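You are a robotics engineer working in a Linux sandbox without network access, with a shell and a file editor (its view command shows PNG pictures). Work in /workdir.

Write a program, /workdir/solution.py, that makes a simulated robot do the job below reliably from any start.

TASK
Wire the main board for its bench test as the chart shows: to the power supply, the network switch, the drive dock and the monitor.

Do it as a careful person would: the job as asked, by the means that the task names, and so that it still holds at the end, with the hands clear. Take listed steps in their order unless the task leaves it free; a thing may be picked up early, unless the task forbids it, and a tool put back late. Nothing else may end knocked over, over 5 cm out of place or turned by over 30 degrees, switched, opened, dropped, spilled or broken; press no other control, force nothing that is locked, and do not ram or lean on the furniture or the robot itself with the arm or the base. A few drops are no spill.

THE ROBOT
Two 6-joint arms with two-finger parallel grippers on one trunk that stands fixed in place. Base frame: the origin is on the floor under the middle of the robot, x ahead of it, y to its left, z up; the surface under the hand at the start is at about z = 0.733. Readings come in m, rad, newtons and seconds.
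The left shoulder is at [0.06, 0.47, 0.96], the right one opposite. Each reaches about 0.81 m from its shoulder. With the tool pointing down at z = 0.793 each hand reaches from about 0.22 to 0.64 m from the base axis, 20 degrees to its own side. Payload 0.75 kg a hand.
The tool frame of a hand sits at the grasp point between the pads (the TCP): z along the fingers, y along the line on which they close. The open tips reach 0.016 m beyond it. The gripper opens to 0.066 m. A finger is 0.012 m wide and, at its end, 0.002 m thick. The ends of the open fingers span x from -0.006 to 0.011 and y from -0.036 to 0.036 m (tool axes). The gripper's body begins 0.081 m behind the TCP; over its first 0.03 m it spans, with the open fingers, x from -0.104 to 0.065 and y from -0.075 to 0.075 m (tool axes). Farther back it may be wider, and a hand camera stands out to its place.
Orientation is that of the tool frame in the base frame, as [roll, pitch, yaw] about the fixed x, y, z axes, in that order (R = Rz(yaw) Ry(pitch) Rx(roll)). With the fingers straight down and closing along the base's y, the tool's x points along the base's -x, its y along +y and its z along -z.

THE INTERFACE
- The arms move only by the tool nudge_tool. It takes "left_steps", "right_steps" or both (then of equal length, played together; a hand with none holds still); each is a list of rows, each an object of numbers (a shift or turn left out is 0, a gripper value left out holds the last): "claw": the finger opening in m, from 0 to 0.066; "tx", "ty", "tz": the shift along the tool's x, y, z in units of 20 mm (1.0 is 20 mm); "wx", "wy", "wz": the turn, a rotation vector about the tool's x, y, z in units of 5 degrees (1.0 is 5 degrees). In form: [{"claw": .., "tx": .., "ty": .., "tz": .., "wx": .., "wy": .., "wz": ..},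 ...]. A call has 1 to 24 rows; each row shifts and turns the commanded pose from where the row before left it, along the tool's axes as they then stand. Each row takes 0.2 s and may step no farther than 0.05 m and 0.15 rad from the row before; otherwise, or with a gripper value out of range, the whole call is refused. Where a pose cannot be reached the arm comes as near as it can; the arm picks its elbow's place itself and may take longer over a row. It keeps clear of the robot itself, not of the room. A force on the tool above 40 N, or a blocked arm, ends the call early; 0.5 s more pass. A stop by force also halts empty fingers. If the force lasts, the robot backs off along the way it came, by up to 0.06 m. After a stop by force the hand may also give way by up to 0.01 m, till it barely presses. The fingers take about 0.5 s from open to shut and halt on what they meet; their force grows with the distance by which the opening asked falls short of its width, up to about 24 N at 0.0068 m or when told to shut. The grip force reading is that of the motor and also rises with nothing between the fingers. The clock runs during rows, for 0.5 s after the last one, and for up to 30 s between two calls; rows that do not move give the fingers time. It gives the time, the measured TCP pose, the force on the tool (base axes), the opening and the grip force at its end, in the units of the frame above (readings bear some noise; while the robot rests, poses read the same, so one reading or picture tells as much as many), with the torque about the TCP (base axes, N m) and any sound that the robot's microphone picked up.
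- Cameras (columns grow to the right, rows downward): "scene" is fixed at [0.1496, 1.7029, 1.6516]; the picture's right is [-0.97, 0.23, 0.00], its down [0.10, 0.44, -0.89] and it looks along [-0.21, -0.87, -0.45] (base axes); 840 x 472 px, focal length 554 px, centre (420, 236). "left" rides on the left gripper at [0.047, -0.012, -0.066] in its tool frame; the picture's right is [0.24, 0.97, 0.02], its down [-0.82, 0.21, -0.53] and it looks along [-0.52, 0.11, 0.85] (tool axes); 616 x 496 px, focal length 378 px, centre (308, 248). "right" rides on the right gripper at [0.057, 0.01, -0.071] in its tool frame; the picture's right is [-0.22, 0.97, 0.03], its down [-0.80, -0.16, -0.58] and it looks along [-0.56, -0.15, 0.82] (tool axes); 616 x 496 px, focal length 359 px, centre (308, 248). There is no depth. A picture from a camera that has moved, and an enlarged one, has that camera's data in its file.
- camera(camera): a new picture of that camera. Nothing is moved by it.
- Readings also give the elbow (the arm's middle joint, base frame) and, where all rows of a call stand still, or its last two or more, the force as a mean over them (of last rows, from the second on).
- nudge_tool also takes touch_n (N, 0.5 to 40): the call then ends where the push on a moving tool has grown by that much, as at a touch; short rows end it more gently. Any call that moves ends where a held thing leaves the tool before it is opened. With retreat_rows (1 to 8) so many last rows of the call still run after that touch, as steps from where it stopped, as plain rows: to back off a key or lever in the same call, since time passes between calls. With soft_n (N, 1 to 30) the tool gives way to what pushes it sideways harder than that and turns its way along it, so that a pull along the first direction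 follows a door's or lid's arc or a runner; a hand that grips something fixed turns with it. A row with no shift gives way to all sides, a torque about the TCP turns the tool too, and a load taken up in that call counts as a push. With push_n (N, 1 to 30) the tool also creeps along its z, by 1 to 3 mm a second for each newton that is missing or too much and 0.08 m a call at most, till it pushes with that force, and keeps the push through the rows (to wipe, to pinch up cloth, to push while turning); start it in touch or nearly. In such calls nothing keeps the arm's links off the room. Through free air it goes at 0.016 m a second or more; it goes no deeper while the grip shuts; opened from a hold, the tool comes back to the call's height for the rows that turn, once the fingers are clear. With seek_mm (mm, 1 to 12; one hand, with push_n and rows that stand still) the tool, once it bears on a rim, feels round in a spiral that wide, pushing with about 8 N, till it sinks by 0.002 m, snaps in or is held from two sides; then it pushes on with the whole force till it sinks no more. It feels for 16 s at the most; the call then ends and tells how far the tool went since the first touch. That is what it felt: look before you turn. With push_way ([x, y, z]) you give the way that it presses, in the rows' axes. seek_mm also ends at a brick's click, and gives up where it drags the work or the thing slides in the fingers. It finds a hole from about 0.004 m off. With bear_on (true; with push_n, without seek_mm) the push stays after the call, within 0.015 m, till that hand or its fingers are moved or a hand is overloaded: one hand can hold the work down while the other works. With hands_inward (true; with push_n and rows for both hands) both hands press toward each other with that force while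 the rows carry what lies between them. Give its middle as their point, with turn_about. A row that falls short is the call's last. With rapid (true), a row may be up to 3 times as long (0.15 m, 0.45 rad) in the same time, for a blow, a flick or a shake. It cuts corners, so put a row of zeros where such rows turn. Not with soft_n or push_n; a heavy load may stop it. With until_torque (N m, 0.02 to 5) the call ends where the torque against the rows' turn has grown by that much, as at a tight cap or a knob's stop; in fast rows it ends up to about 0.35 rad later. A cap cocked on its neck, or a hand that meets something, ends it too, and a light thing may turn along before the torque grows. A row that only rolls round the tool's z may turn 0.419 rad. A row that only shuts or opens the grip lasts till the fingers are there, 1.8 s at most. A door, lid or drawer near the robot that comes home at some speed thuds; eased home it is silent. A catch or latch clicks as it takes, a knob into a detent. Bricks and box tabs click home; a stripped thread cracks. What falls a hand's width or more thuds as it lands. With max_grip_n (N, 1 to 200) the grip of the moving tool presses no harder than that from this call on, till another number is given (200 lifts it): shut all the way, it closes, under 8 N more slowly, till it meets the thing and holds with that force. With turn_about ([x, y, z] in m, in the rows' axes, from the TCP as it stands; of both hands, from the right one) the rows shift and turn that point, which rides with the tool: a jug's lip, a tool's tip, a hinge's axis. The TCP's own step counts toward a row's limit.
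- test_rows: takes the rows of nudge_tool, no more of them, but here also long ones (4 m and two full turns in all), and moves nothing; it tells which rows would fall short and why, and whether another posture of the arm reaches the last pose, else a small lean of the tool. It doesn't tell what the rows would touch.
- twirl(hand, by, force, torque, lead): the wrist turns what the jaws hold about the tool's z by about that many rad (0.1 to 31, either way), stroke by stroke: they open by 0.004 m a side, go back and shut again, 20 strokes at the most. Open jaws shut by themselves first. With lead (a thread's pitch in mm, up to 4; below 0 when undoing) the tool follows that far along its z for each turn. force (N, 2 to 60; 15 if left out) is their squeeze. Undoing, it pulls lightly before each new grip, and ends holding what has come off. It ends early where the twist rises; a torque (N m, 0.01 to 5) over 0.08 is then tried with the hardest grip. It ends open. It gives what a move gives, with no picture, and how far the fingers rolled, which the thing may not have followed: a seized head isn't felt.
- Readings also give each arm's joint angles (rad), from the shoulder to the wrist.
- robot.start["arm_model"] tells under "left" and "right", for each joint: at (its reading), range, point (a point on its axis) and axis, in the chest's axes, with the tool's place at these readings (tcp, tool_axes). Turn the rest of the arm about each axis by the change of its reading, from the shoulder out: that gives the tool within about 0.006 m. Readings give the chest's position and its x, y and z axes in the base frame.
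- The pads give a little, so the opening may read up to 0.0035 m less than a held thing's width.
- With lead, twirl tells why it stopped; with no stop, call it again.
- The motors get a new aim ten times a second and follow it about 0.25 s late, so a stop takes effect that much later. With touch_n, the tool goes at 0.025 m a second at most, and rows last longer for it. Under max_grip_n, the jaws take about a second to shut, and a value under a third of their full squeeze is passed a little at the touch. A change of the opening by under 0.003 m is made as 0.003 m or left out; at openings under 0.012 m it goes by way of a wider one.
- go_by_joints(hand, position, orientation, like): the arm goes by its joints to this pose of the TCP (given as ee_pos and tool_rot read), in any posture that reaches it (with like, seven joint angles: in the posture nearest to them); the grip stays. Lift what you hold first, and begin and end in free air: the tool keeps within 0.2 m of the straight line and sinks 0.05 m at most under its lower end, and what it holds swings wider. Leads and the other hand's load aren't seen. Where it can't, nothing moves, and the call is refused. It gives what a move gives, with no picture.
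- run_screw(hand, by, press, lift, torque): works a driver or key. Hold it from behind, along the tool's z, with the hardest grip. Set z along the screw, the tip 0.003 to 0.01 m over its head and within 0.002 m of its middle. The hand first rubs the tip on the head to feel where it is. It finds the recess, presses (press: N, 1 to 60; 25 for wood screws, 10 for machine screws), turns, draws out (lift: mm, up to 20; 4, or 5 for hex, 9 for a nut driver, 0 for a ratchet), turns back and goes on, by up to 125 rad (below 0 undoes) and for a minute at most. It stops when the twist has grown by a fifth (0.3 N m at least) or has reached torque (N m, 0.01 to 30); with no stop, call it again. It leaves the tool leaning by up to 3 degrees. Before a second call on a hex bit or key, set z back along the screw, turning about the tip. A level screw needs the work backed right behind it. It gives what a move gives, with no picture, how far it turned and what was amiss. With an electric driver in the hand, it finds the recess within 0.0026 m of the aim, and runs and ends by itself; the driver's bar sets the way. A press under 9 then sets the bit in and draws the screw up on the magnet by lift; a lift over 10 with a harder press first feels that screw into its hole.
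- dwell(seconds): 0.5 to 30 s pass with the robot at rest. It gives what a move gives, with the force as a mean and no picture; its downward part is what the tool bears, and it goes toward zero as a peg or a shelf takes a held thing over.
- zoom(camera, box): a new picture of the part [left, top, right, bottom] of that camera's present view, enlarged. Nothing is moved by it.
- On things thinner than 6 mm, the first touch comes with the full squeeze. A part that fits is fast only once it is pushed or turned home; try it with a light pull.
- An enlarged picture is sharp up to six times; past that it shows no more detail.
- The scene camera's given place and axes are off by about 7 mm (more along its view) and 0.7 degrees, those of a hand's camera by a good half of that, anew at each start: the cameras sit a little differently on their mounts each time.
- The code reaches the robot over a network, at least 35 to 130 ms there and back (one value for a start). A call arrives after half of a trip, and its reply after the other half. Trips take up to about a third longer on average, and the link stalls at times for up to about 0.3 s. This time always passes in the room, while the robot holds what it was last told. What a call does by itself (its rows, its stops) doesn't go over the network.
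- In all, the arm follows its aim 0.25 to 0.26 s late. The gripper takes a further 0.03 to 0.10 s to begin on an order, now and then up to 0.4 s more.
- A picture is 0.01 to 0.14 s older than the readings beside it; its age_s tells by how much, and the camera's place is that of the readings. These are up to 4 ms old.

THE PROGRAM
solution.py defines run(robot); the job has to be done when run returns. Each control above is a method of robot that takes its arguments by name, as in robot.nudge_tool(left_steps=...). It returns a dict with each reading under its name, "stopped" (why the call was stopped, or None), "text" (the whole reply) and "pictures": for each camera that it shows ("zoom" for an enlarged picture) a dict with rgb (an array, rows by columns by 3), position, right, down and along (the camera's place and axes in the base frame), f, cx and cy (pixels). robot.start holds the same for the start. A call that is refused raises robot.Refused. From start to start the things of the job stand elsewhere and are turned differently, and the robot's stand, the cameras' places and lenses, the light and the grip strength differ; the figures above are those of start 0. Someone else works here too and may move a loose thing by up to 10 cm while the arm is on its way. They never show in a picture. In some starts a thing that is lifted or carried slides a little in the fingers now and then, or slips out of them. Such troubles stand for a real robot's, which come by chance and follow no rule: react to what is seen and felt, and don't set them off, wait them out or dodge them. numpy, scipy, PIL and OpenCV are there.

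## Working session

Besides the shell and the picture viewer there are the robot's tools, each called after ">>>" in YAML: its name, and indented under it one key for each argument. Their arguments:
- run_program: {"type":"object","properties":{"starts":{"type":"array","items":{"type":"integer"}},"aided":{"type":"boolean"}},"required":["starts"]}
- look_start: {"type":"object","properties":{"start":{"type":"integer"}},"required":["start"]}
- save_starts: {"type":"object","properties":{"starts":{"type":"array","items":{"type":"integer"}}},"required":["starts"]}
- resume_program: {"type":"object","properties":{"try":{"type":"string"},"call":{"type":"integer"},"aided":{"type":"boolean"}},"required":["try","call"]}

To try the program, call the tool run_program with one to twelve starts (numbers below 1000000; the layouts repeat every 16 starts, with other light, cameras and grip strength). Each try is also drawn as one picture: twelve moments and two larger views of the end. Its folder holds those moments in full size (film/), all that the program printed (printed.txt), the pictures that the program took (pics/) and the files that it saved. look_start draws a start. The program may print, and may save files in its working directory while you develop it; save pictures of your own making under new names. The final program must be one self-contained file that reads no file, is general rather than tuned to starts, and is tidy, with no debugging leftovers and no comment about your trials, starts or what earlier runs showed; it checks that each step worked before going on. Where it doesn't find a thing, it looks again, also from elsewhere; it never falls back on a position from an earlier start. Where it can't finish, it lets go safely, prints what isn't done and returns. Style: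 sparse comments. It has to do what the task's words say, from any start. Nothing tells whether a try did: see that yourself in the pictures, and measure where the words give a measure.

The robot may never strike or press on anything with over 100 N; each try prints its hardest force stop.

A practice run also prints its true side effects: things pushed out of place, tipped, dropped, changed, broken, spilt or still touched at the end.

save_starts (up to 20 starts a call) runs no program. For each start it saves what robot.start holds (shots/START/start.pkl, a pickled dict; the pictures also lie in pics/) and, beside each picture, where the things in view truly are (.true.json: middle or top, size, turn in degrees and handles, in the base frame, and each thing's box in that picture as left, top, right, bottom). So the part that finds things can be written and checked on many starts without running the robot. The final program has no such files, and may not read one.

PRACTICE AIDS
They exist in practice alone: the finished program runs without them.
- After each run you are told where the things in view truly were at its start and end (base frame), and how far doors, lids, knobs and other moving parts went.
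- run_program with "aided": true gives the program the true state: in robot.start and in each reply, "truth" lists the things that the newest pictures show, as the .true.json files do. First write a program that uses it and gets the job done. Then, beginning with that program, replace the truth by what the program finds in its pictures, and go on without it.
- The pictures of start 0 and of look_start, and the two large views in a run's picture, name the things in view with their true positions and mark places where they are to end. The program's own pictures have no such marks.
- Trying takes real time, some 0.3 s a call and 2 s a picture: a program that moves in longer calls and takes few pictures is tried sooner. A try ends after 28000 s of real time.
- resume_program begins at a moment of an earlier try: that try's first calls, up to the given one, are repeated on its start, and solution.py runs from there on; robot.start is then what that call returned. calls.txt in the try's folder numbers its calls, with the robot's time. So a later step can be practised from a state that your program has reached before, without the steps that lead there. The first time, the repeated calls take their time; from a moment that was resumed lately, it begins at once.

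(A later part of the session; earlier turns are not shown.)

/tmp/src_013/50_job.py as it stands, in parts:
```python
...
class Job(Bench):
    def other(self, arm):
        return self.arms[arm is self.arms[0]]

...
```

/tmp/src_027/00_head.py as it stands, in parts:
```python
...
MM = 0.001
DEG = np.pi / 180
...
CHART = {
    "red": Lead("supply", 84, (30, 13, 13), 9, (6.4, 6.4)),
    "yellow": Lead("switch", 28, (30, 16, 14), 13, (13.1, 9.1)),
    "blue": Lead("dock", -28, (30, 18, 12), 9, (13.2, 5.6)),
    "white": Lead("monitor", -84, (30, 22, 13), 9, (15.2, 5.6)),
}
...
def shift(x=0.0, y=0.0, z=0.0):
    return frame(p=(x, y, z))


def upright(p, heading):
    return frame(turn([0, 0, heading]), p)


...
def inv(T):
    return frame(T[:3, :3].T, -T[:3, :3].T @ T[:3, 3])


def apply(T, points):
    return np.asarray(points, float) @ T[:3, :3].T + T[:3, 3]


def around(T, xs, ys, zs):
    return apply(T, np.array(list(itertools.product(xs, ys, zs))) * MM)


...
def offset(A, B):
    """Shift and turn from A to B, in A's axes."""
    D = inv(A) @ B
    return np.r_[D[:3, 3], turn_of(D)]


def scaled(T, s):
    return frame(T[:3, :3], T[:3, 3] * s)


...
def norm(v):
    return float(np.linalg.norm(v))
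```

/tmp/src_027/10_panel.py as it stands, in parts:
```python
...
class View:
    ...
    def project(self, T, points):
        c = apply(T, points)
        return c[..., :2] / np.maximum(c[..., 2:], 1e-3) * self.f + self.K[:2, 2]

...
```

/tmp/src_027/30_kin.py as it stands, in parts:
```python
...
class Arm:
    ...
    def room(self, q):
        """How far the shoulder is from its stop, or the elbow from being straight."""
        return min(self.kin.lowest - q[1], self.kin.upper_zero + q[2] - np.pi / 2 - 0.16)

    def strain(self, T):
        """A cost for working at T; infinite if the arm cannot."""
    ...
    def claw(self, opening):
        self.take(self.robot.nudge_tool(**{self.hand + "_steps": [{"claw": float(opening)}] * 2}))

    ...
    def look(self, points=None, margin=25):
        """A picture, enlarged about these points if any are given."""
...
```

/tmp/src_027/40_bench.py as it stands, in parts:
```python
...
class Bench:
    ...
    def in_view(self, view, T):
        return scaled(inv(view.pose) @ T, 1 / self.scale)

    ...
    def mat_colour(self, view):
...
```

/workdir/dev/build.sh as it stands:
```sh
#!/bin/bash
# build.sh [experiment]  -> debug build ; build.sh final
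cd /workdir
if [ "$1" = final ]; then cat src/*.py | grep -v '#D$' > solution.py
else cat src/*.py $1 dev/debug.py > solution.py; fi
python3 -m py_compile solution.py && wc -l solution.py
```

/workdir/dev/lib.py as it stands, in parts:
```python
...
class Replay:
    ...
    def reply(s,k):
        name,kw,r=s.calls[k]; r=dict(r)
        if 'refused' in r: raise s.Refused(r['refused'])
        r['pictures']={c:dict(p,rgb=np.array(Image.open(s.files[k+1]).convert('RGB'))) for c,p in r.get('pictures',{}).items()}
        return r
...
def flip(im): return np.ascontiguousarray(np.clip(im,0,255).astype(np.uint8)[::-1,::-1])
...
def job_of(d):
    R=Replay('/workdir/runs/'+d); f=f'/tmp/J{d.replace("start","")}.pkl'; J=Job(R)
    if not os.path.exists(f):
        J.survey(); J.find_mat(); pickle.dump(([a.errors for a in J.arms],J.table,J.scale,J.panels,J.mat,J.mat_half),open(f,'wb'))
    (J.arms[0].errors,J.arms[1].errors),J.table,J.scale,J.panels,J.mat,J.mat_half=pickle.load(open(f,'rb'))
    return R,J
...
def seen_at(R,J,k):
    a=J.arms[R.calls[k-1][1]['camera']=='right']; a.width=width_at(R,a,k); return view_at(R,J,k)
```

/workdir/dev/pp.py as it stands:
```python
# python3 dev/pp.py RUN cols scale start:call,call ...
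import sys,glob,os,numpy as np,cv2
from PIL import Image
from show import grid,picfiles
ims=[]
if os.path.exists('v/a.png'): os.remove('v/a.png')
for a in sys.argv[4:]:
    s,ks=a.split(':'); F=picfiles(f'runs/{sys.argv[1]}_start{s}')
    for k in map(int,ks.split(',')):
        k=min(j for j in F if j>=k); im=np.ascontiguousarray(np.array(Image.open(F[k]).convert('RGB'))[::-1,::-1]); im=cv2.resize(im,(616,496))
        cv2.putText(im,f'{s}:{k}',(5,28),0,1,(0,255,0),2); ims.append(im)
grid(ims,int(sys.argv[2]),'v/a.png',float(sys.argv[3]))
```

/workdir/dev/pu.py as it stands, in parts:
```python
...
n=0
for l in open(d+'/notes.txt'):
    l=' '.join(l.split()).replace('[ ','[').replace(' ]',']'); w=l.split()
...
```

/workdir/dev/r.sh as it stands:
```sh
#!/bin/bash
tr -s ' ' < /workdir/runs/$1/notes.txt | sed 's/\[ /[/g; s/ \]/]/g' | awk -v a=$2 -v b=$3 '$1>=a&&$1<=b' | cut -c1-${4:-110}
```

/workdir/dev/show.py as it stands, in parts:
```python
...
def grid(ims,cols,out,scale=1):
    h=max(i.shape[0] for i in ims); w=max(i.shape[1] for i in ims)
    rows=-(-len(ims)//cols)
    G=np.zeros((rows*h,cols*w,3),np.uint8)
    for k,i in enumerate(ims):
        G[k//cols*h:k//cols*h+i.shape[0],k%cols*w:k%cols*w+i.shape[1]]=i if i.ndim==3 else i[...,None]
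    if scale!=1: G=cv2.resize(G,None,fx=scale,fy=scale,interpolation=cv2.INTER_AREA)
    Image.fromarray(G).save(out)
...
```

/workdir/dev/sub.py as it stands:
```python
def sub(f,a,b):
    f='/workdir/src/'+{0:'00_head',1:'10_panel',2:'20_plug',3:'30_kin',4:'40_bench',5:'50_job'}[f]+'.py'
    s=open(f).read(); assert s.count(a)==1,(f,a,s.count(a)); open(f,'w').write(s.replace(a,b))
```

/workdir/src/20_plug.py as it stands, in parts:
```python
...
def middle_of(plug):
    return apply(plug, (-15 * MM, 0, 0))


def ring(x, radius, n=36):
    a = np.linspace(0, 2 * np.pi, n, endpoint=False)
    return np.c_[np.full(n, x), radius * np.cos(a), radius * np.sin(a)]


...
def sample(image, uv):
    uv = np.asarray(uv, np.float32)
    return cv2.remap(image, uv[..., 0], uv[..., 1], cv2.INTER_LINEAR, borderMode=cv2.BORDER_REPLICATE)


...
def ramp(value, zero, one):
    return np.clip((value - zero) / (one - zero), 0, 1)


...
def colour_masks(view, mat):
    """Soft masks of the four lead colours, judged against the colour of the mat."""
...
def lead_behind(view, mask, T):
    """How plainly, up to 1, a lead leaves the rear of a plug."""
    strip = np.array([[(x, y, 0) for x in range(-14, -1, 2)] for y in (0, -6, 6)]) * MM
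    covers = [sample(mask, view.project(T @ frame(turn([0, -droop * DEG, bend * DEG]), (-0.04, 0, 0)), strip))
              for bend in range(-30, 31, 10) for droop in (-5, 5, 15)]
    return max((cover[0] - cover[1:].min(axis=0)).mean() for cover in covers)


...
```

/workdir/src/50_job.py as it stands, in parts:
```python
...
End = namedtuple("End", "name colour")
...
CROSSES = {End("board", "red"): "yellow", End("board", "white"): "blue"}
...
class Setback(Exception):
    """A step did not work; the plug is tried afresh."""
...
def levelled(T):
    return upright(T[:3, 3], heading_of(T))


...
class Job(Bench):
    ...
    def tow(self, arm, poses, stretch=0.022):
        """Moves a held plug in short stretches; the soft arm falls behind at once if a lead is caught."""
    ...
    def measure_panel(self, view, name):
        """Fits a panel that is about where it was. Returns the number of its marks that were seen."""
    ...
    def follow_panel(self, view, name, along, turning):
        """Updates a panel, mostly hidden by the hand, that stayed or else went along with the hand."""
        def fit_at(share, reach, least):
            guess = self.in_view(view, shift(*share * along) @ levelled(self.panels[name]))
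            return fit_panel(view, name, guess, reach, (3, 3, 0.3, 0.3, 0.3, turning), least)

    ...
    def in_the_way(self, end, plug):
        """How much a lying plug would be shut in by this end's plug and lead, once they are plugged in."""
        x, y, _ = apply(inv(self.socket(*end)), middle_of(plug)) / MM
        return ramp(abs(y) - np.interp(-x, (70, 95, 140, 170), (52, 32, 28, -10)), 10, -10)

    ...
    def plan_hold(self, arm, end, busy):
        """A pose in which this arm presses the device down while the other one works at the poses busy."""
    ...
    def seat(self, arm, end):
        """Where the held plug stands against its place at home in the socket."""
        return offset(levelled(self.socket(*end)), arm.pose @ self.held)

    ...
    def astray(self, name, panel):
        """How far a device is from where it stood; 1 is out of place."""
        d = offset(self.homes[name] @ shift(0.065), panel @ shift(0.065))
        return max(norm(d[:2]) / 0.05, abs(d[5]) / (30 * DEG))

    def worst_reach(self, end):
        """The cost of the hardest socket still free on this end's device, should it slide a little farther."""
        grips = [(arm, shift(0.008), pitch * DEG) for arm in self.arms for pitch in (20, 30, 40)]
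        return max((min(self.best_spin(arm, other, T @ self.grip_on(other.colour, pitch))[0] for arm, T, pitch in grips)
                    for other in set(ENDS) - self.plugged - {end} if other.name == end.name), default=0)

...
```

```bash
cd /workdir/dev; cat > fp.py <<'E'
# false detections of lying plugs: RUNPREFIX
exec(open('lib.py').read())
import re
ims=[]
for d in sorted(glob.glob(f'../runs/{sys.argv[1]}_*')):
    R=Replay(d); seen=set()
    for l in open(d+'/notes.txt'):
        w=l.split()
        if len(w)>2 and w[1] in CHART and int(w[0])>36:
            k=int(w[0]); T=[t['centre'] for j in range(k-8,k+1) for t in (R.calls[j-1][2].get('truth') or []) if t['name']==w[1]+' plug']
            for q,x,y,z in re.findall(r"\('([\d.]+)', '\((\S+) (\S+) (\S+) h",l):
                p=np.array([x,y,z],float)/1e3
                if float(q)>.12 and min((norm((p-t)[:2])+(t[2]-p[2]>.025) for t in T),default=1)>.03 and (x,y) not in seen:
                    seen.add((x,y)); print(d[-2:],k,w[1],q,x,y,z)
                    r=R.reply(k-1); v=View(list(r['pictures'].values())[0]); uv=v.project(inv(v.pose),p).astype(int); im=v.rgb.astype(np.uint8).copy(); cv2.circle(im,tuple(uv),45,(0,255,0),1)
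                    im=cv2.resize(flip(im),None,fx=.5,fy=.5,interpolation=cv2.INTER_AREA); cv2.putText(im,f'{d[-2:]}:{k} {w[1]} {q}',(2,12),0,.45,(0,255,0)); ims.append(im)
grid(ims[:15],5,'../v/a.png')
E
rm -f ../v/a.png; python3 fp.py '02[78]'; cd ..; python3 dev/pu.py 028_start63 270 320 | cut -c1-100
```

```text
46 995 white 0.78 559 -467 752.5
46 995 white 0.17 593 -501 753.1
47 555 white 0.20 604 -475 745.6
50 612 white 0.35 621 -413 743.5
56 680 white 0.35 674 -374 745.5
57 524 white 0.30 581 -337 733.6
270 6 [-11 12 5] [-6.6 -0.3 0.7 -0.2 0.6] [4 -1 1] s-0.2 | z780 p0 y1
272 8w [-5 -15 -4] [-6. -0. -0. -0.3 -0.] [4 -1 1] s-0.3 | z780 p1 y0
274 9 [-11 11 3] [-5.9 -0.1 -0.1 -0.2 0.] [4 -1 1] s-0.3 | z780 p1 y0
276 11w [-9 2 2] [-5.9 0. -0. -0.2 -0.3] [4 -1 1] s-0.3 | z780 p1 y0
278 12w [-11 2 4] [-5.1 -0.1 0.1 -0.2 0.] [4 -1 1] s-0.4 | z780 p1 y0
280 13 [-16 21 2] [-5.1 -0.1 0.2 -0.1 0.3] [4 -1 1] s-0.4 | z780 p1 y0
282 15w [-9 -7 -4] [-4.9 -0.1 -0.3 -0.4 -0.1] [4 -1 1] s-0.5 | z780 p2 y0
284 17w [-12 12 0] [-4.8 -0. -0.3 -0.3 -0.4] [4 -1 1] s-0.5 | z780 p2 y0
286 18w [-14 10 3] [-4.7 -0.1 -0. -0.1 0.1] [4 -1 1] s-0.5 | z780 p1 y0
288 20w [-15 19 2] [-4.6 -0.2 -0.3 -0.3 0.] [4 -1 1] s-0.6 | z780 p2 y0
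290 21w [-16 19 1] [-3.3 -0.2 -0. -0.2 0.1] [4 -1 1] s-1.4 | z780 p2 y1
292 21 [-16 19 5] [-3.4 -0.2 0. -0.1 0.2] [4 -1 1] s-1.4 | z780 p1 y1
294 23w [-11 -1 -2] [-3.3 -0.2 -0.1 -0.2 0.2] [4 -1 1] s-1.3 | z780 p2 y1
296 24w [-14 8 2] [-2.5 -0.2 1.9 0.1 1.1] [5 -0 0] s-1.8 | z781 p-2 y1
298 26 [-13 -2 0] [-2.5 -0.3 1.8 -0. 0.9] [5 -1 0] s-1.8 | z781 p-2 y1
300 27w [-13 7 -6] [-1.9 -0.3 0.1 -0.2 0.2] [5 -0 0] s-2.3 | z780 p2 y0
302 28 [-18 24 3] [-1.9 -0.3 0.1 -0.1 0.2] [5 -0 0] s-2.3 | z780 p2 y0
304 29w [-12 9 2] [-0.9 -0.2 0.5 -0.4 0.2] [5 -0 0] s-2.8 | z780 p1 y0
306 30 [-17 23 2] [-0.9 -0.2 0.5 -0.3 0.3] [6 -0 0] s-2.8 | z780 p1 y0
308 32w [-18 24 0] [-0.9 -0.2 0.5 -0.1 0.4] [6 -0 0] s-2.8 | z780 p1 y0
310 34w [-11 -2 1] [-0.7 -0.3 0.3 -0.5 0.3] [5 -0 0] s-2.9 | z780 p2 y0
312 35w [-15 5 8] [-0.1 -0.2 1.8 -0.1 0.8] [6 -1 0] s-2.9 | z781 p-2 y1
314 36 [-14 1 2] [-0.1 -0.3 1.7 -0.1 0.7] [6 -1 0] s-3.0 | z781 p-2 y1
316 37w [-15 7 -9] [-0. -0.3 1.8 0.2 0.5] [5 -0 0] s-3.0 | z781 p-2 y1
318 39w [-14 7 -3] [0.6 -0.3 0.2 -0.3 0.3] [5 -0 0] s-3.5 | z780 p2 y0
318 SETBACK the plug did not go home
```

View /workdir/v/a.png

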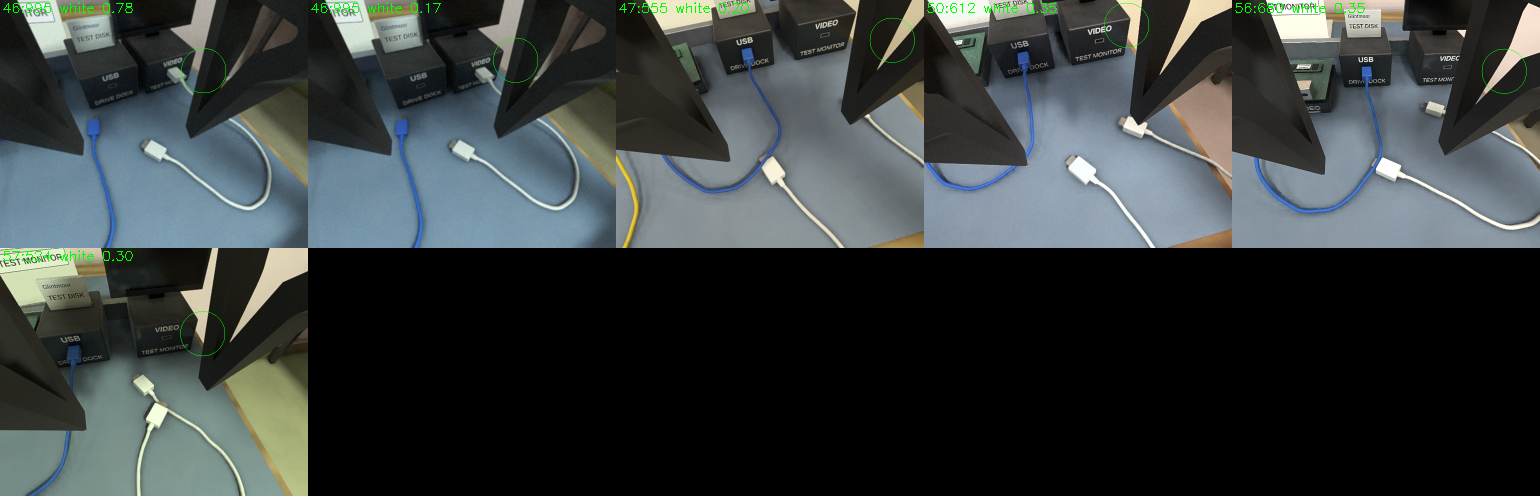

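```bash
cd /workdir/dev; grep -B1 "inspect monitor" ../runs/028_start54/notes.txt | cut -c1-100; cat > t2.py <<'E'
exec(open('lib.py').read())
import re
A={True:[],False:[]}
for d in sorted(glob.glob(f'../runs/02[78]_*')):
    if d[-11:-8]=='028' and d[-2:] not in('50','56','57','54'): continue
    R,J=job_of(d.split('/')[-1]); seen=set()
    for l in open(d+'/notes.txt'):
        w=l.split()
        if len(w)>2 and w[1]=='white' and int(w[0])>36:
            k=int(w[0]); T=[t['centre'] for j in range(k-8,k+1) for t in (R.calls[j-1][2].get('truth') or []) if t['name']==w[1]+' plug']
            for q,x,y,z,h in re.findall(r"\('([\d.]+)', '\((\S+) (\S+) (\S+) h([-\d.]+)",l):
                p=np.array([x,y,z],float)/1e3
                if (x,y) in seen: continue
                seen.add((x,y))
                true=bool(min((norm((p-t)[:2])+(t[2]-p[2]>.025) for t in T),default=1)<.03)
                v=seen_at(R,J,k); mat=J.mat_colour(v); m=middle_of(upright(p,float(h)*DEG))
                uv=v.project(inv(v.pose),m+ring(0,26)[:,::-1]*MM)[None]
                A[true].append((round(float(np.mean(sample(v.rgb.max(axis=2),uv)<.55*mat.max())),2),float(q)))
print(sorted(A[True])[-25:],len(A[True])); print(sorted(A[False]))
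E
python3 t2.py; cd ..; rm -f v/a.png; python3 dev/pp.py 028 3 0.7 54:$(grep "inspect monitor" runs/028_start54/notes.txt | awk '{print $1}' | uniq | tr '\n' ',' | sed 's/,$//')
```

```text
923   panel 21 [-0.4  0.3  0.4  0.1  0.   0.1]
924 inspect monitor white 0.96 [ 0.2 -0.1  0.   0.1  0.  -0.3]
--
1018   panel 21 [ 1.1  0.2 -0.   0.1 -0.   0. ]
1019 inspect monitor white 0.96 [-0.2 -0.5  0.   0.1  0.  -0.3]
--
1108   panel 21 [ 1.3 -0.1  1.1  0.2 -0.3 -0.2]
1109 inspect monitor white 0.99 [-2.2  0.4  0.   0.1  0.  -0. ]
1109 inspect monitor white 0.98 [-2.   0.4 -0.3  1.1  0.1 -0. ]Traceback (most recent call last):
  File "/workdir/dev/t2.py", line 16, in <module>
    v=seen_at(R,J,k); mat=J.mat_colour(v); m=middle_of(upright(p,float(h)*DEG))
  File "<string>", line 85, in seen_at
KeyError: 'camera'
```

View /workdir/v/a.png

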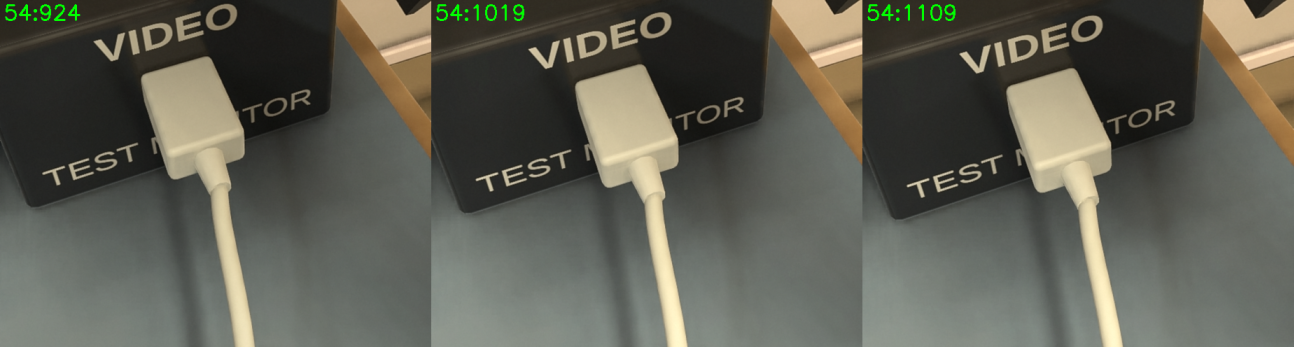

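```bash
cd /workdir/dev; sed -i "s/            k=int(w\[0\]); T=/            k=int(w[0])\n            if R.calls[k-1][0]!='camera': continue\n            T=/" t2.py; python3 t2.py
```

```text
[(0.03, 0.34), (0.03, 0.34), (0.03, 0.45), (0.03, 0.48), (0.03, 0.51), (0.03, 0.55), (0.03, 0.55), (0.03, 0.55), (0.03, 0.55), (0.03, 0.55), (0.03, 0.55), (0.06, 0.16), (0.06, 0.41), (0.08, 0.55), (0.08, 0.55), (0.08, 0.55), (0.11, 0.48), (0.11, 0.55), (0.17, 0.55), (0.22, 0.3), (0.22, 0.4), (0.25, 0.01), (0.36, 0.33), (0.39, 0.39), (0.42, 0.24)] 74
[(0.08, 0.01), (0.08, 0.01), (0.14, 0.01), (0.19, 0.01), (0.28, 0.01), (0.31, 0.01), (0.36, 0.01), (0.36, 0.01), (0.5, 0.01), (0.61, 0.17), (0.67, 0.35), (0.69, 0.09), (0.69, 0.35), (0.72, 0.05), (0.72, 0.1), (0.72, 0.11), (0.72, 0.12), (0.72, 0.2), (0.75, 0.09), (0.75, 0.3), (0.78, 0.04), (0.78, 0.09), (0.78, 0.78)]
```

```bash
cd /workdir/dev && cat > t.py <<'E'
from sub import sub
sub(4,'''            if colour not in view.plugs:
                mask = colour_masks(view, self.mat_colour(view))[colour]
''','''            mat = self.mat_colour(view)
            if colour not in view.plugs:
                mask = colour_masks(view, mat)[colour]
''')
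sub(4,'''            seen += [(max(quality - 0.45, 0.01), scaled(T, s)) for T, quality in view.plugs[colour]]
''','''            for T, quality in view.plugs[colour]:
                # A strip of wall between a finger and a device can pass for a plug, but has dark all round it.
                rim = view.project(inv(view.pose), middle_of(T) * s + ring(0, 26)[None, :, ::-1] * MM)
                in_the_open = np.mean(sample(view.rgb, rim).max(axis=2) > 0.55 * mat.max()) > 0.5
                seen.append((max(quality * in_the_open - 0.45, 0.01), scaled(T, s)))
''')
sub(2,'''    return other if lead_behind(view, mask, other) > lead_behind(view, mask, T) + 0.25 else None''',
'''    return other if lead_behind(view, mask, other) > max(0.65, lead_behind(view, mask, T) + 0.35) else None''')
sub(2,''' > lead_behind(view, mask, T) - 0.25 else None  #D''',''' > 0.4 else None  #D''')
sub(5,'''        try:
            if arm.width < 0.003:
                raise Setback("the fingers missed the lead")
''','''        if arm.width < 0.003:  # the lead is off the table, higher up between the fingers
            arm.claw(0)
        try:
''')
sub(0,'''SOCKET_Z = 44
''','''SOCKET_Z = 44
LEAD_LENGTH = 410
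''')
sub(5,'''    def next_end(self, limit):
''','''    def tautness(self, end, plug):
        """How taut, up to 1, the lead is with this end's plug at that pose and the other one plugged in."""
        span = norm(apply(plug, (-0.04, 0, 0)) - apply(self.socket(*far_end(end)), (-0.04, 0, 0))) / MM
        return ramp(span, LEAD_LENGTH - 55, LEAD_LENGTH + 15) * (far_end(end) in self.plugged)

    def next_end(self, limit):
''')
sub(5,'''def raised(T, height):''','''def far_end(end):
    return End(CHART[end.colour].device if end.name == "board" else "board", end.colour)


def raised(T, height):''')
sub(5,'''            return (3 * sum(self.in_the_way(end, T) for T in others) + sum(low < T[1, 3] < high for T in others)
                    + 30 * any(other.colour == CROSSES.get(end) for other in todo) + 2 * (self.tries[end] // 3))
''','''            # A far socket that faces away from the other one needs all the lead's slack, so it comes first.
            faces_away = far_end(end) in todo and offset(self.socket(*far_end(end)), self.socket(*end))[0] > 0.13
            return (3 * sum(self.in_the_way(end, T) for T in others) + sum(low < T[1, 3] < high for T in others)
                    + 30 * any(other.colour == CROSSES.get(end) for other in todo) + 8 * faces_away
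                    + 2 * (self.tries[end] // 3))
''')
sub(5,'''            options.append((arm.strain(plug @ inv(self.held)) + abs(side) / 20 + abs(up - 34) / 15 - worth, plug))
''','''            cost = arm.strain(plug @ inv(self.held)) + 30 * self.tautness(end, plug)
            options.append((cost + abs(side) / 20 + abs(up - 34) / 15 - worth, plug))
''')
sub(5,'''                self.tow(arm, [levelled(self.socket(*end)) @ shift(-0.045, 0, 0.02) @ inv(self.held)])
''','''                socket = levelled(self.socket(*end))
                back = 0.045 - 0.02 * self.tautness(end, socket @ shift(-0.045))
                self.tow(arm, [socket @ shift(-back, 0, 0.02) @ inv(self.held)])
''')
sub(5,'''            if norm(d[:3]) < 0.005 or (self.astray(name, panel) < 0.6 and self.worst_reach(end) < 3):
                break
''','''            if norm(d[:3]) < 0.005 or (self.astray(name, panel) < 0.6 and self.worst_reach(end) < 3):
                break
            if self.astray(name, panel) < 0.9 and self.tautness(end, panel @ to_socket, True) > 0.3:
                break
''')
sub(5,'''    def tautness(self, end, plug):''','''    def tautness(self, end, plug, in_the_end=False):''')
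sub(5,'''* (far_end(end) in self.plugged)''','''* (in_the_end or far_end(end) in self.plugged)''')
sub(5,'''        hold = self.plan_hold(arm.other, end, busy)
''','''        if any(arm.room(q) < 0 or abs(q[5]) > 3.05 for q in map(arm.posture, busy[:2])):
            raise Setback("the socket is out of reach with the plug held like this")
        hold = self.plan_hold(arm.other, end, busy)
''')
sub(5,'''            if self.measure_panel(view, end.name):
                break
        else:
            raise Setback(f"the {end.name} was not seen")
        socket, mat = levelled(self.socket(*end)), self.mat_colour(view)
        view = arm.look(around(socket, (-55, 5), (-20, 20), (0, -15)))
        home = self.in_view(view, socket)
''','''            if self.measure_panel(view, end.name) or k >= 2 and self.follow_panel(view, end.name):
                break
        else:
            raise Setback(f"the {end.name} was not seen")
        mat = self.mat_colour(view)
        view = arm.look(around(self.socket(*end), (-50, 0), (-40, 40), (12, -18)))
        self.follow_panel(view, end.name, least=5)
        socket = levelled(self.socket(*end))
        home = self.in_view(view, socket)
''')
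sub(5,'''    def follow_panel(self, view, name, along, turning):''','''    def follow_panel(self, view, name, along=np.zeros(2), turning=1, least=2):''')
sub(5,'''        def fit_at(share, reach, least):''','''        def fit_at(share, reach, marks):''')
sub(5,'''0.3, turning), least)''','''0.3, turning), marks)''')
sub(5,'''fit_at(share, 4, 2)''','''fit_at(share, 4, least)''')
sub(5,'''fit_at(0.5, 10, 4)''','''fit_at(0.5, 10, least + 2)''')
sub(5,'''(gap < 0.02 and not k), 1):''','''(gap < 0.02 and not k)):''')
sub(5,'''        if straight is not None and straight[0, 3] > -2 * MM:''','''        if straight is not None and straight[0, 3] > (-2.8 if end in self.snapped else -1.8) * MM:''')
sub(5,'''        self.homes, self.trails''','''        self.snapped = set()  # plugs that were heard to snap in
        self.homes, self.trails''')
sub(5,'''            if snapped or (depth > -0.8 * MM and force > 24):
                return True
            snapped = "snap" in arm.reply["text"] + arm.other.reply["text"]
''','''            if snapped:
                return True
            if snapped := "snap" in arm.reply["text"] + arm.other.reply["text"]:
                self.snapped.add(end)
            if depth > -0.8 * MM and force > 24:
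                return True
''')
sub(5,'''            if "pop" in arm.reply["text"] or depth < -3 * MM:
                return False
''','''            if "pop" in arm.reply["text"] or depth < min(-3 * MM, seated - 2.5 * MM):
                self.snapped.discard(end)
                return False
''')
sub(5,'''        to_socket = inv(self.panels[name]) @ self.socket(*end)
''','''        to_socket, seated = inv(self.panels[name]) @ self.socket(*end), self.seat(arm, end)[0]
''')
E
python3 t.py; cd ..; for s in 48 49 51 52 53 55 56 57 60 63; do python3 dev/s.py 028_start$s | grep -E 'supply|board-red|\|' | cut -c1-150; done
```

```text
36 supply-red L25/0.8 f:14x5N d0.9 dev[11 0 -0]
511 board-red L25/6.3 spin:-15 hold:19 f:22x18N d1. dev[17 -1 5]
wmo 0.99 -0. | bdo 1.00 0.1 | wbo 1.00 -0.5 | bbo 1.00 -0.3 | ybo 0.91 -0.2 | rbo 0.97 -0.1 | ysw 1.00 -0. | rsu 1.00 0.5
112 supply-red L30/0.4 f:55x19N d10.6 dev[80 -67 35] pull:22x4N d10.5 dev[29 -21 10]
504 board-red L20/4.7 spin:-29 hold:19 f:10x7N d1.3 dev[30 -17 3]
wmo 0.97 0.1 | bdo 0.77 0.2 | bbo 0.77 -0.1 | ybo 0.93 -0.1 | rbo 0.93 -0.4 | ysw 1.00 0.4 | rsu 1.00 -0.2
364 board-red L40/1.7 hold:19 f:15x12N d-0.2 dev[4 -0 -1]
456 supply-red L15/3.9 f:29x20N d1.7 dev[75 -12 6] pull:15x4N d1.5 dev[26 0 1]
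rsu 0.97 1.3 | wmo 0.99 0.1 | bdo 0.78 -0.3 | wbo 0.99 0.2 | bbo 0.99 -0.2 | ybo 0.97 0.3 | rbo 0.95 0.3 | ysw 1.00 0.1 | rsu 0.98 1.1
289 board-red L40/3.1 spin:-14 hold:18 line:5 f:18x11N d-0.1 dev[1 -1 -1]
391 supply-red L25/0.5 f:131x22N d3.4 dev[134 34 -64] pull:38x4N d3.1 dev[28 20 -10]
wmo 0.99 0.3 | bdo 0.99 -0.4 | wbo 1.00 0.2 | bbo 0.87 -0.4 | ybo 0.99 0.1 | rbo 0.97 -0.1 | ysw 1.00 0.1 | rsu 0.98 -0.1
193 board-red L35/1.6 hold:19 f:19x14N d0.9 dev[20 -0 -7]
308 supply-red L20/1.0 f:21x14N d1.7 dev[16 15 -9]
wmo 0.97 0.2 | bdo 0.99 -0.2 | wbo 0.99 -1. | bbo 0.99 -0.5 | ybo 0.94 -0.2 | rbo 0.95 -0.6 | ysw 1.00 -0.4 | rsu 1.00 0.4
256 supply-red L25/1.4 f:61x25N d9.8 dev[66 74 -36] pull:20x4N d9.4 dev[24 24 -7]
879 board-red L25/0.1 hold:19 f:14x12N d-1. dev[16 -2 3]
1012 supply-red i:0.92/-1.4 home:1 L25/1.2 f:7x12N d1.1 dev[27 28 -9]
rsu 0.96 -1.4 | wmo 0.96 0.1 | bdo 0.94 -0. | wbo 1.00 -0.1 | bbo 1.00 -0.3 | ybo 0.96 0.1 | rbo 0.98 0.3 | ysw 0.97 0.1 | rsu 0.90 0.
489 board-red L15/2.3 hold:18 f:13x8N d0.9 dev[-4 -2 -16] pull:12x3N d0.6 dev[-30 -2 -6]
603 supply-red L15/1.9 f:9x8N d1.3 dev[5 0 0]
wmo 0.96 0.4 | bdo 1.00 -0.9 | wbo 0.95 0.1 | bbo 0.96 -0.5 | ybo 0.99 0.1 | rbo 0.95 -0.4 | ysw 1.00 -0.1 | rsu 1.00 0.8
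348 supply-red L15/7.8 f:52x12N d1.4 dev[67 35 -19] pull:13x4N d1.2 dev[26 27 -11]
778 clear-board-red L10/6.8>
893 board-red L10/5.1 hold:18 f:20x17N d0.8 dev[20 8 -8]
wmo 0.95 0.2 | bdo 0.77 0.1 | wbo 0.96 0.1 | bbo 0.97 -0.4 | ybo 0.96 -0.2 | rbo 0.98 -0.4 | ysw 1.00 0.4 | rsu 0.95 -1.1
217 supply-red L25/1.1 f:42x26N d6.4 dev[51 20 -12] pull:7x2N d6.3 dev[27 31 -14]
434 clear-board-red L15/3.5>
539 board-red L20/5.7 spin:-29 hold:18 f:24x24N d2.7 dev[27 -14 6]
wmo 0.97 0.1 | bdo 0.99 0.2 | wbo 1.00 -0.6 | bbo 1.00 -0.1 | ybo 0.97 -0.2 | rbo 0.97 0.1 | ysw 1.00 0.3 | rsu 1.00 0.7
448 supply-red L20/1.4 f:42x13N d2. dev[55 44 -22] pull:12x5N d1.5 dev[26 28 -11]
773 clear-board-red L10/4.6>
896 board-red L10/3.7 spin:-14 hold:19 f:11x10N d0.5 dev[6 0 0]
wmo 0.97 0.3 | bdo 0.81 0.1 | wbo 1.00 0. | bbo 0.76 -0.5 | ybo 0.94 -1. | rbo 0.98 -1.1 | ysw 1.00 0.3 | rsu 0.98 -0.1
```

```bash
cd /workdir/dev && python3 - <<'E'
from sub import sub
sub(5,'''        if straight is not None and straight[0, 3] > (-2.8 if end in self.snapped else -1.8) * MM:''',
'''        leeway = 2.8 if end in self.snapped else min(0.5 + 0.4 * self.tries[end], 1.8)
        if straight is not None and straight[0, 3] > -leeway * MM:''')
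E
cd ..; grep "inspect supply" runs/028_start55/notes.txt; dev/r.sh 028_start55 400 440 110 | tail -12; dev/r.sh 028_start55 1020 1046 110; dev/build.sh
```

```text
1012 inspect supply red 0.92 [-2.5  0.  -0.  -0.  -0.   1.1]
1012 inspect supply red 0.96 [-1.4 -0.1 -0.4 -1.3 -5.8  0.5]
1017 inspect supply red 0.94 [-2.5 -0.  -0.  -0.  -0.   1.1]
1017 inspect supply red 0.92 [-1.4 -0.1 -0.3 -1.7 -5.4  0.7]
1073 inspect supply red 0.90 [ 0.  -0.1 -0.  -0.  -0.   1.6]
416 f 25 [-35 3 2] 0.39 12 [9.8 -0.1 1.2 0.1 0.5] dev [65.5 74.1 -35.9] slip 0.00 side -2.95
419 pull 1 [0 2 8] 0.42 12 [9.8 -0.1 0.9 -0.1 0.8] dev [65.1 74.3 -36.] slip -5.10 side 0.00
421 pull 2 [-2 2 8] 0.42 12 [9.8 -0.1 0.8 -0.1 0.9] dev [65.1 74.3 -35.9] slip -4.99 side -0.92
423 pull 3 [-5 2 7] 0.42 12 [9.7 -0.1 0.7 -0.1 1.] dev [65.1 74.3 -36.] slip -5.12 side -1.82
425 pull 4 [-4 4 5] 0.42 12 [9.7 -0. 0.7 -0.1 1.3] dev [65.1 74.2 -36.] slip -5.93 side -2.72
427 pull 5 [0 4 4] 0.42 12 [9.7 -0.1 0.5 -0. 0.7] dev [64.3 73.5 -35.3] slip -5.58 side -3.64
429 pull 5 [4 5 3] 0.39 12 [9.7 -0.2 0.2 0. 0.4] dev [63.1 72.2 -34.5] slip 0.00 side -4.36
431 pull 5 [3 6 1] 0.42 12 [9.8 -0.4 -0.2 0.1 -0.9] dev [60.2 68.5 -32.5] slip -4.10 side -4.85
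433 pull 4 [5 4 -1] 0.39 12 [9.8 -0.5 -0.2 0.1 -1.7] dev [56.1 63.7 -30.] slip 0.00 side -4.73
435 pull 4 [-4 4 0] 0.42 12 [9.8 -0.5 -0.2 0.2 -1.2] dev [52.9 59.8 -27.8] slip -5.07 side -4.32
437 pull 4 [6 4 -1] 0.39 12 [9.7 -0.3 -0.1 0.1 0.] dev [51.1 57.9 -26.8] slip 0.00 side -4.03
439 pull 4 [1 4 0] 0.39 12 [9.6 -0.6 -0.3 0.4 -2.] dev [46. 53.3 -23.7] slip 0.00 side -4.27
1021 panel 17 [-0.3 0.2 0.6 0.2 -0.1 -0.]
1024 down [-0.8 0.7 -1.2 0.4 0.2 -0.3]
1025 width -1.19
1026 in hand 0.81 [-0.7 0.4 -1.6 -0.1 6.1 -0.2]
1028 f 3 [-10 6 2] 0.92 13 [-1.5 0.4 -1.2 -0. 0.4] dev [23.5 24.2 -7.1] slip 0.03 side -0.00
1030 f 4 [-8 5 0] 0.92 13 [-1.5 0.4 -1.2 0.2 0.] dev [24.2 23.9 -7.] slip 0.07 side -0.00
1032 f 6 [-16 8 3] 0.92 13 [-1.5 0.3 -1.2 0.4 0.1] dev [24.3 24.1 -7.] slip 0.04 side -0.00
1034 f 8 [-16 4 1] 0.96 13 [-1.3 0. -1. 0.2 0.8] dev [24.9 25.1 -7.5] slip 0.09 side -0.00
1036 f 9 [-17 5 0] 0.96 13 [-1.3 0. -1. 0.2 0.8] dev [24.9 25. -7.5] slip 0.04 side 0.00
1037 ! heard: snap
1038 f 9 [-10 -2 -3] 0.96 13 [-0.1 -0.1 -0.9 0.1 2.3] dev [26.5 28.4 -9.2] slip -0.00 side 0.00
1040 f 12 [-25 7 10] 0.88 13 [1.1 -0.1 -1.1 0.3 0.8] dev [26.9 28.3 -9.2] slip -0.12 side 0.00
2057 solution.py
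```

```bash
cd /workdir && ls && wc -l solution.py src/*.py && cat dev/build.sh && python3 -c "import ast;ast.parse(open('solution.py').read());print('ok')"
```

```text
__pycache__
dev
pics
runs
shots
solution.py
src
start0
tab.py
v
  2057 solution.py
   112 src/00_head.py
   162 src/10_panel.py
   297 src/20_plug.py
   266 src/30_kin.py
   198 src/40_bench.py
   926 src/50_job.py
    58 src/90_lettering.py
  4076 total
#!/bin/bash
# build.sh [experiment]  -> debug build ; build.sh final
cd /workdir
if [ "$1" = final ]; then cat src/*.py | grep -v '#D$' > solution.py
else cat src/*.py $1 dev/debug.py > solution.py; fi
python3 -m py_compile solution.py && wc -l solution.py
ok
```

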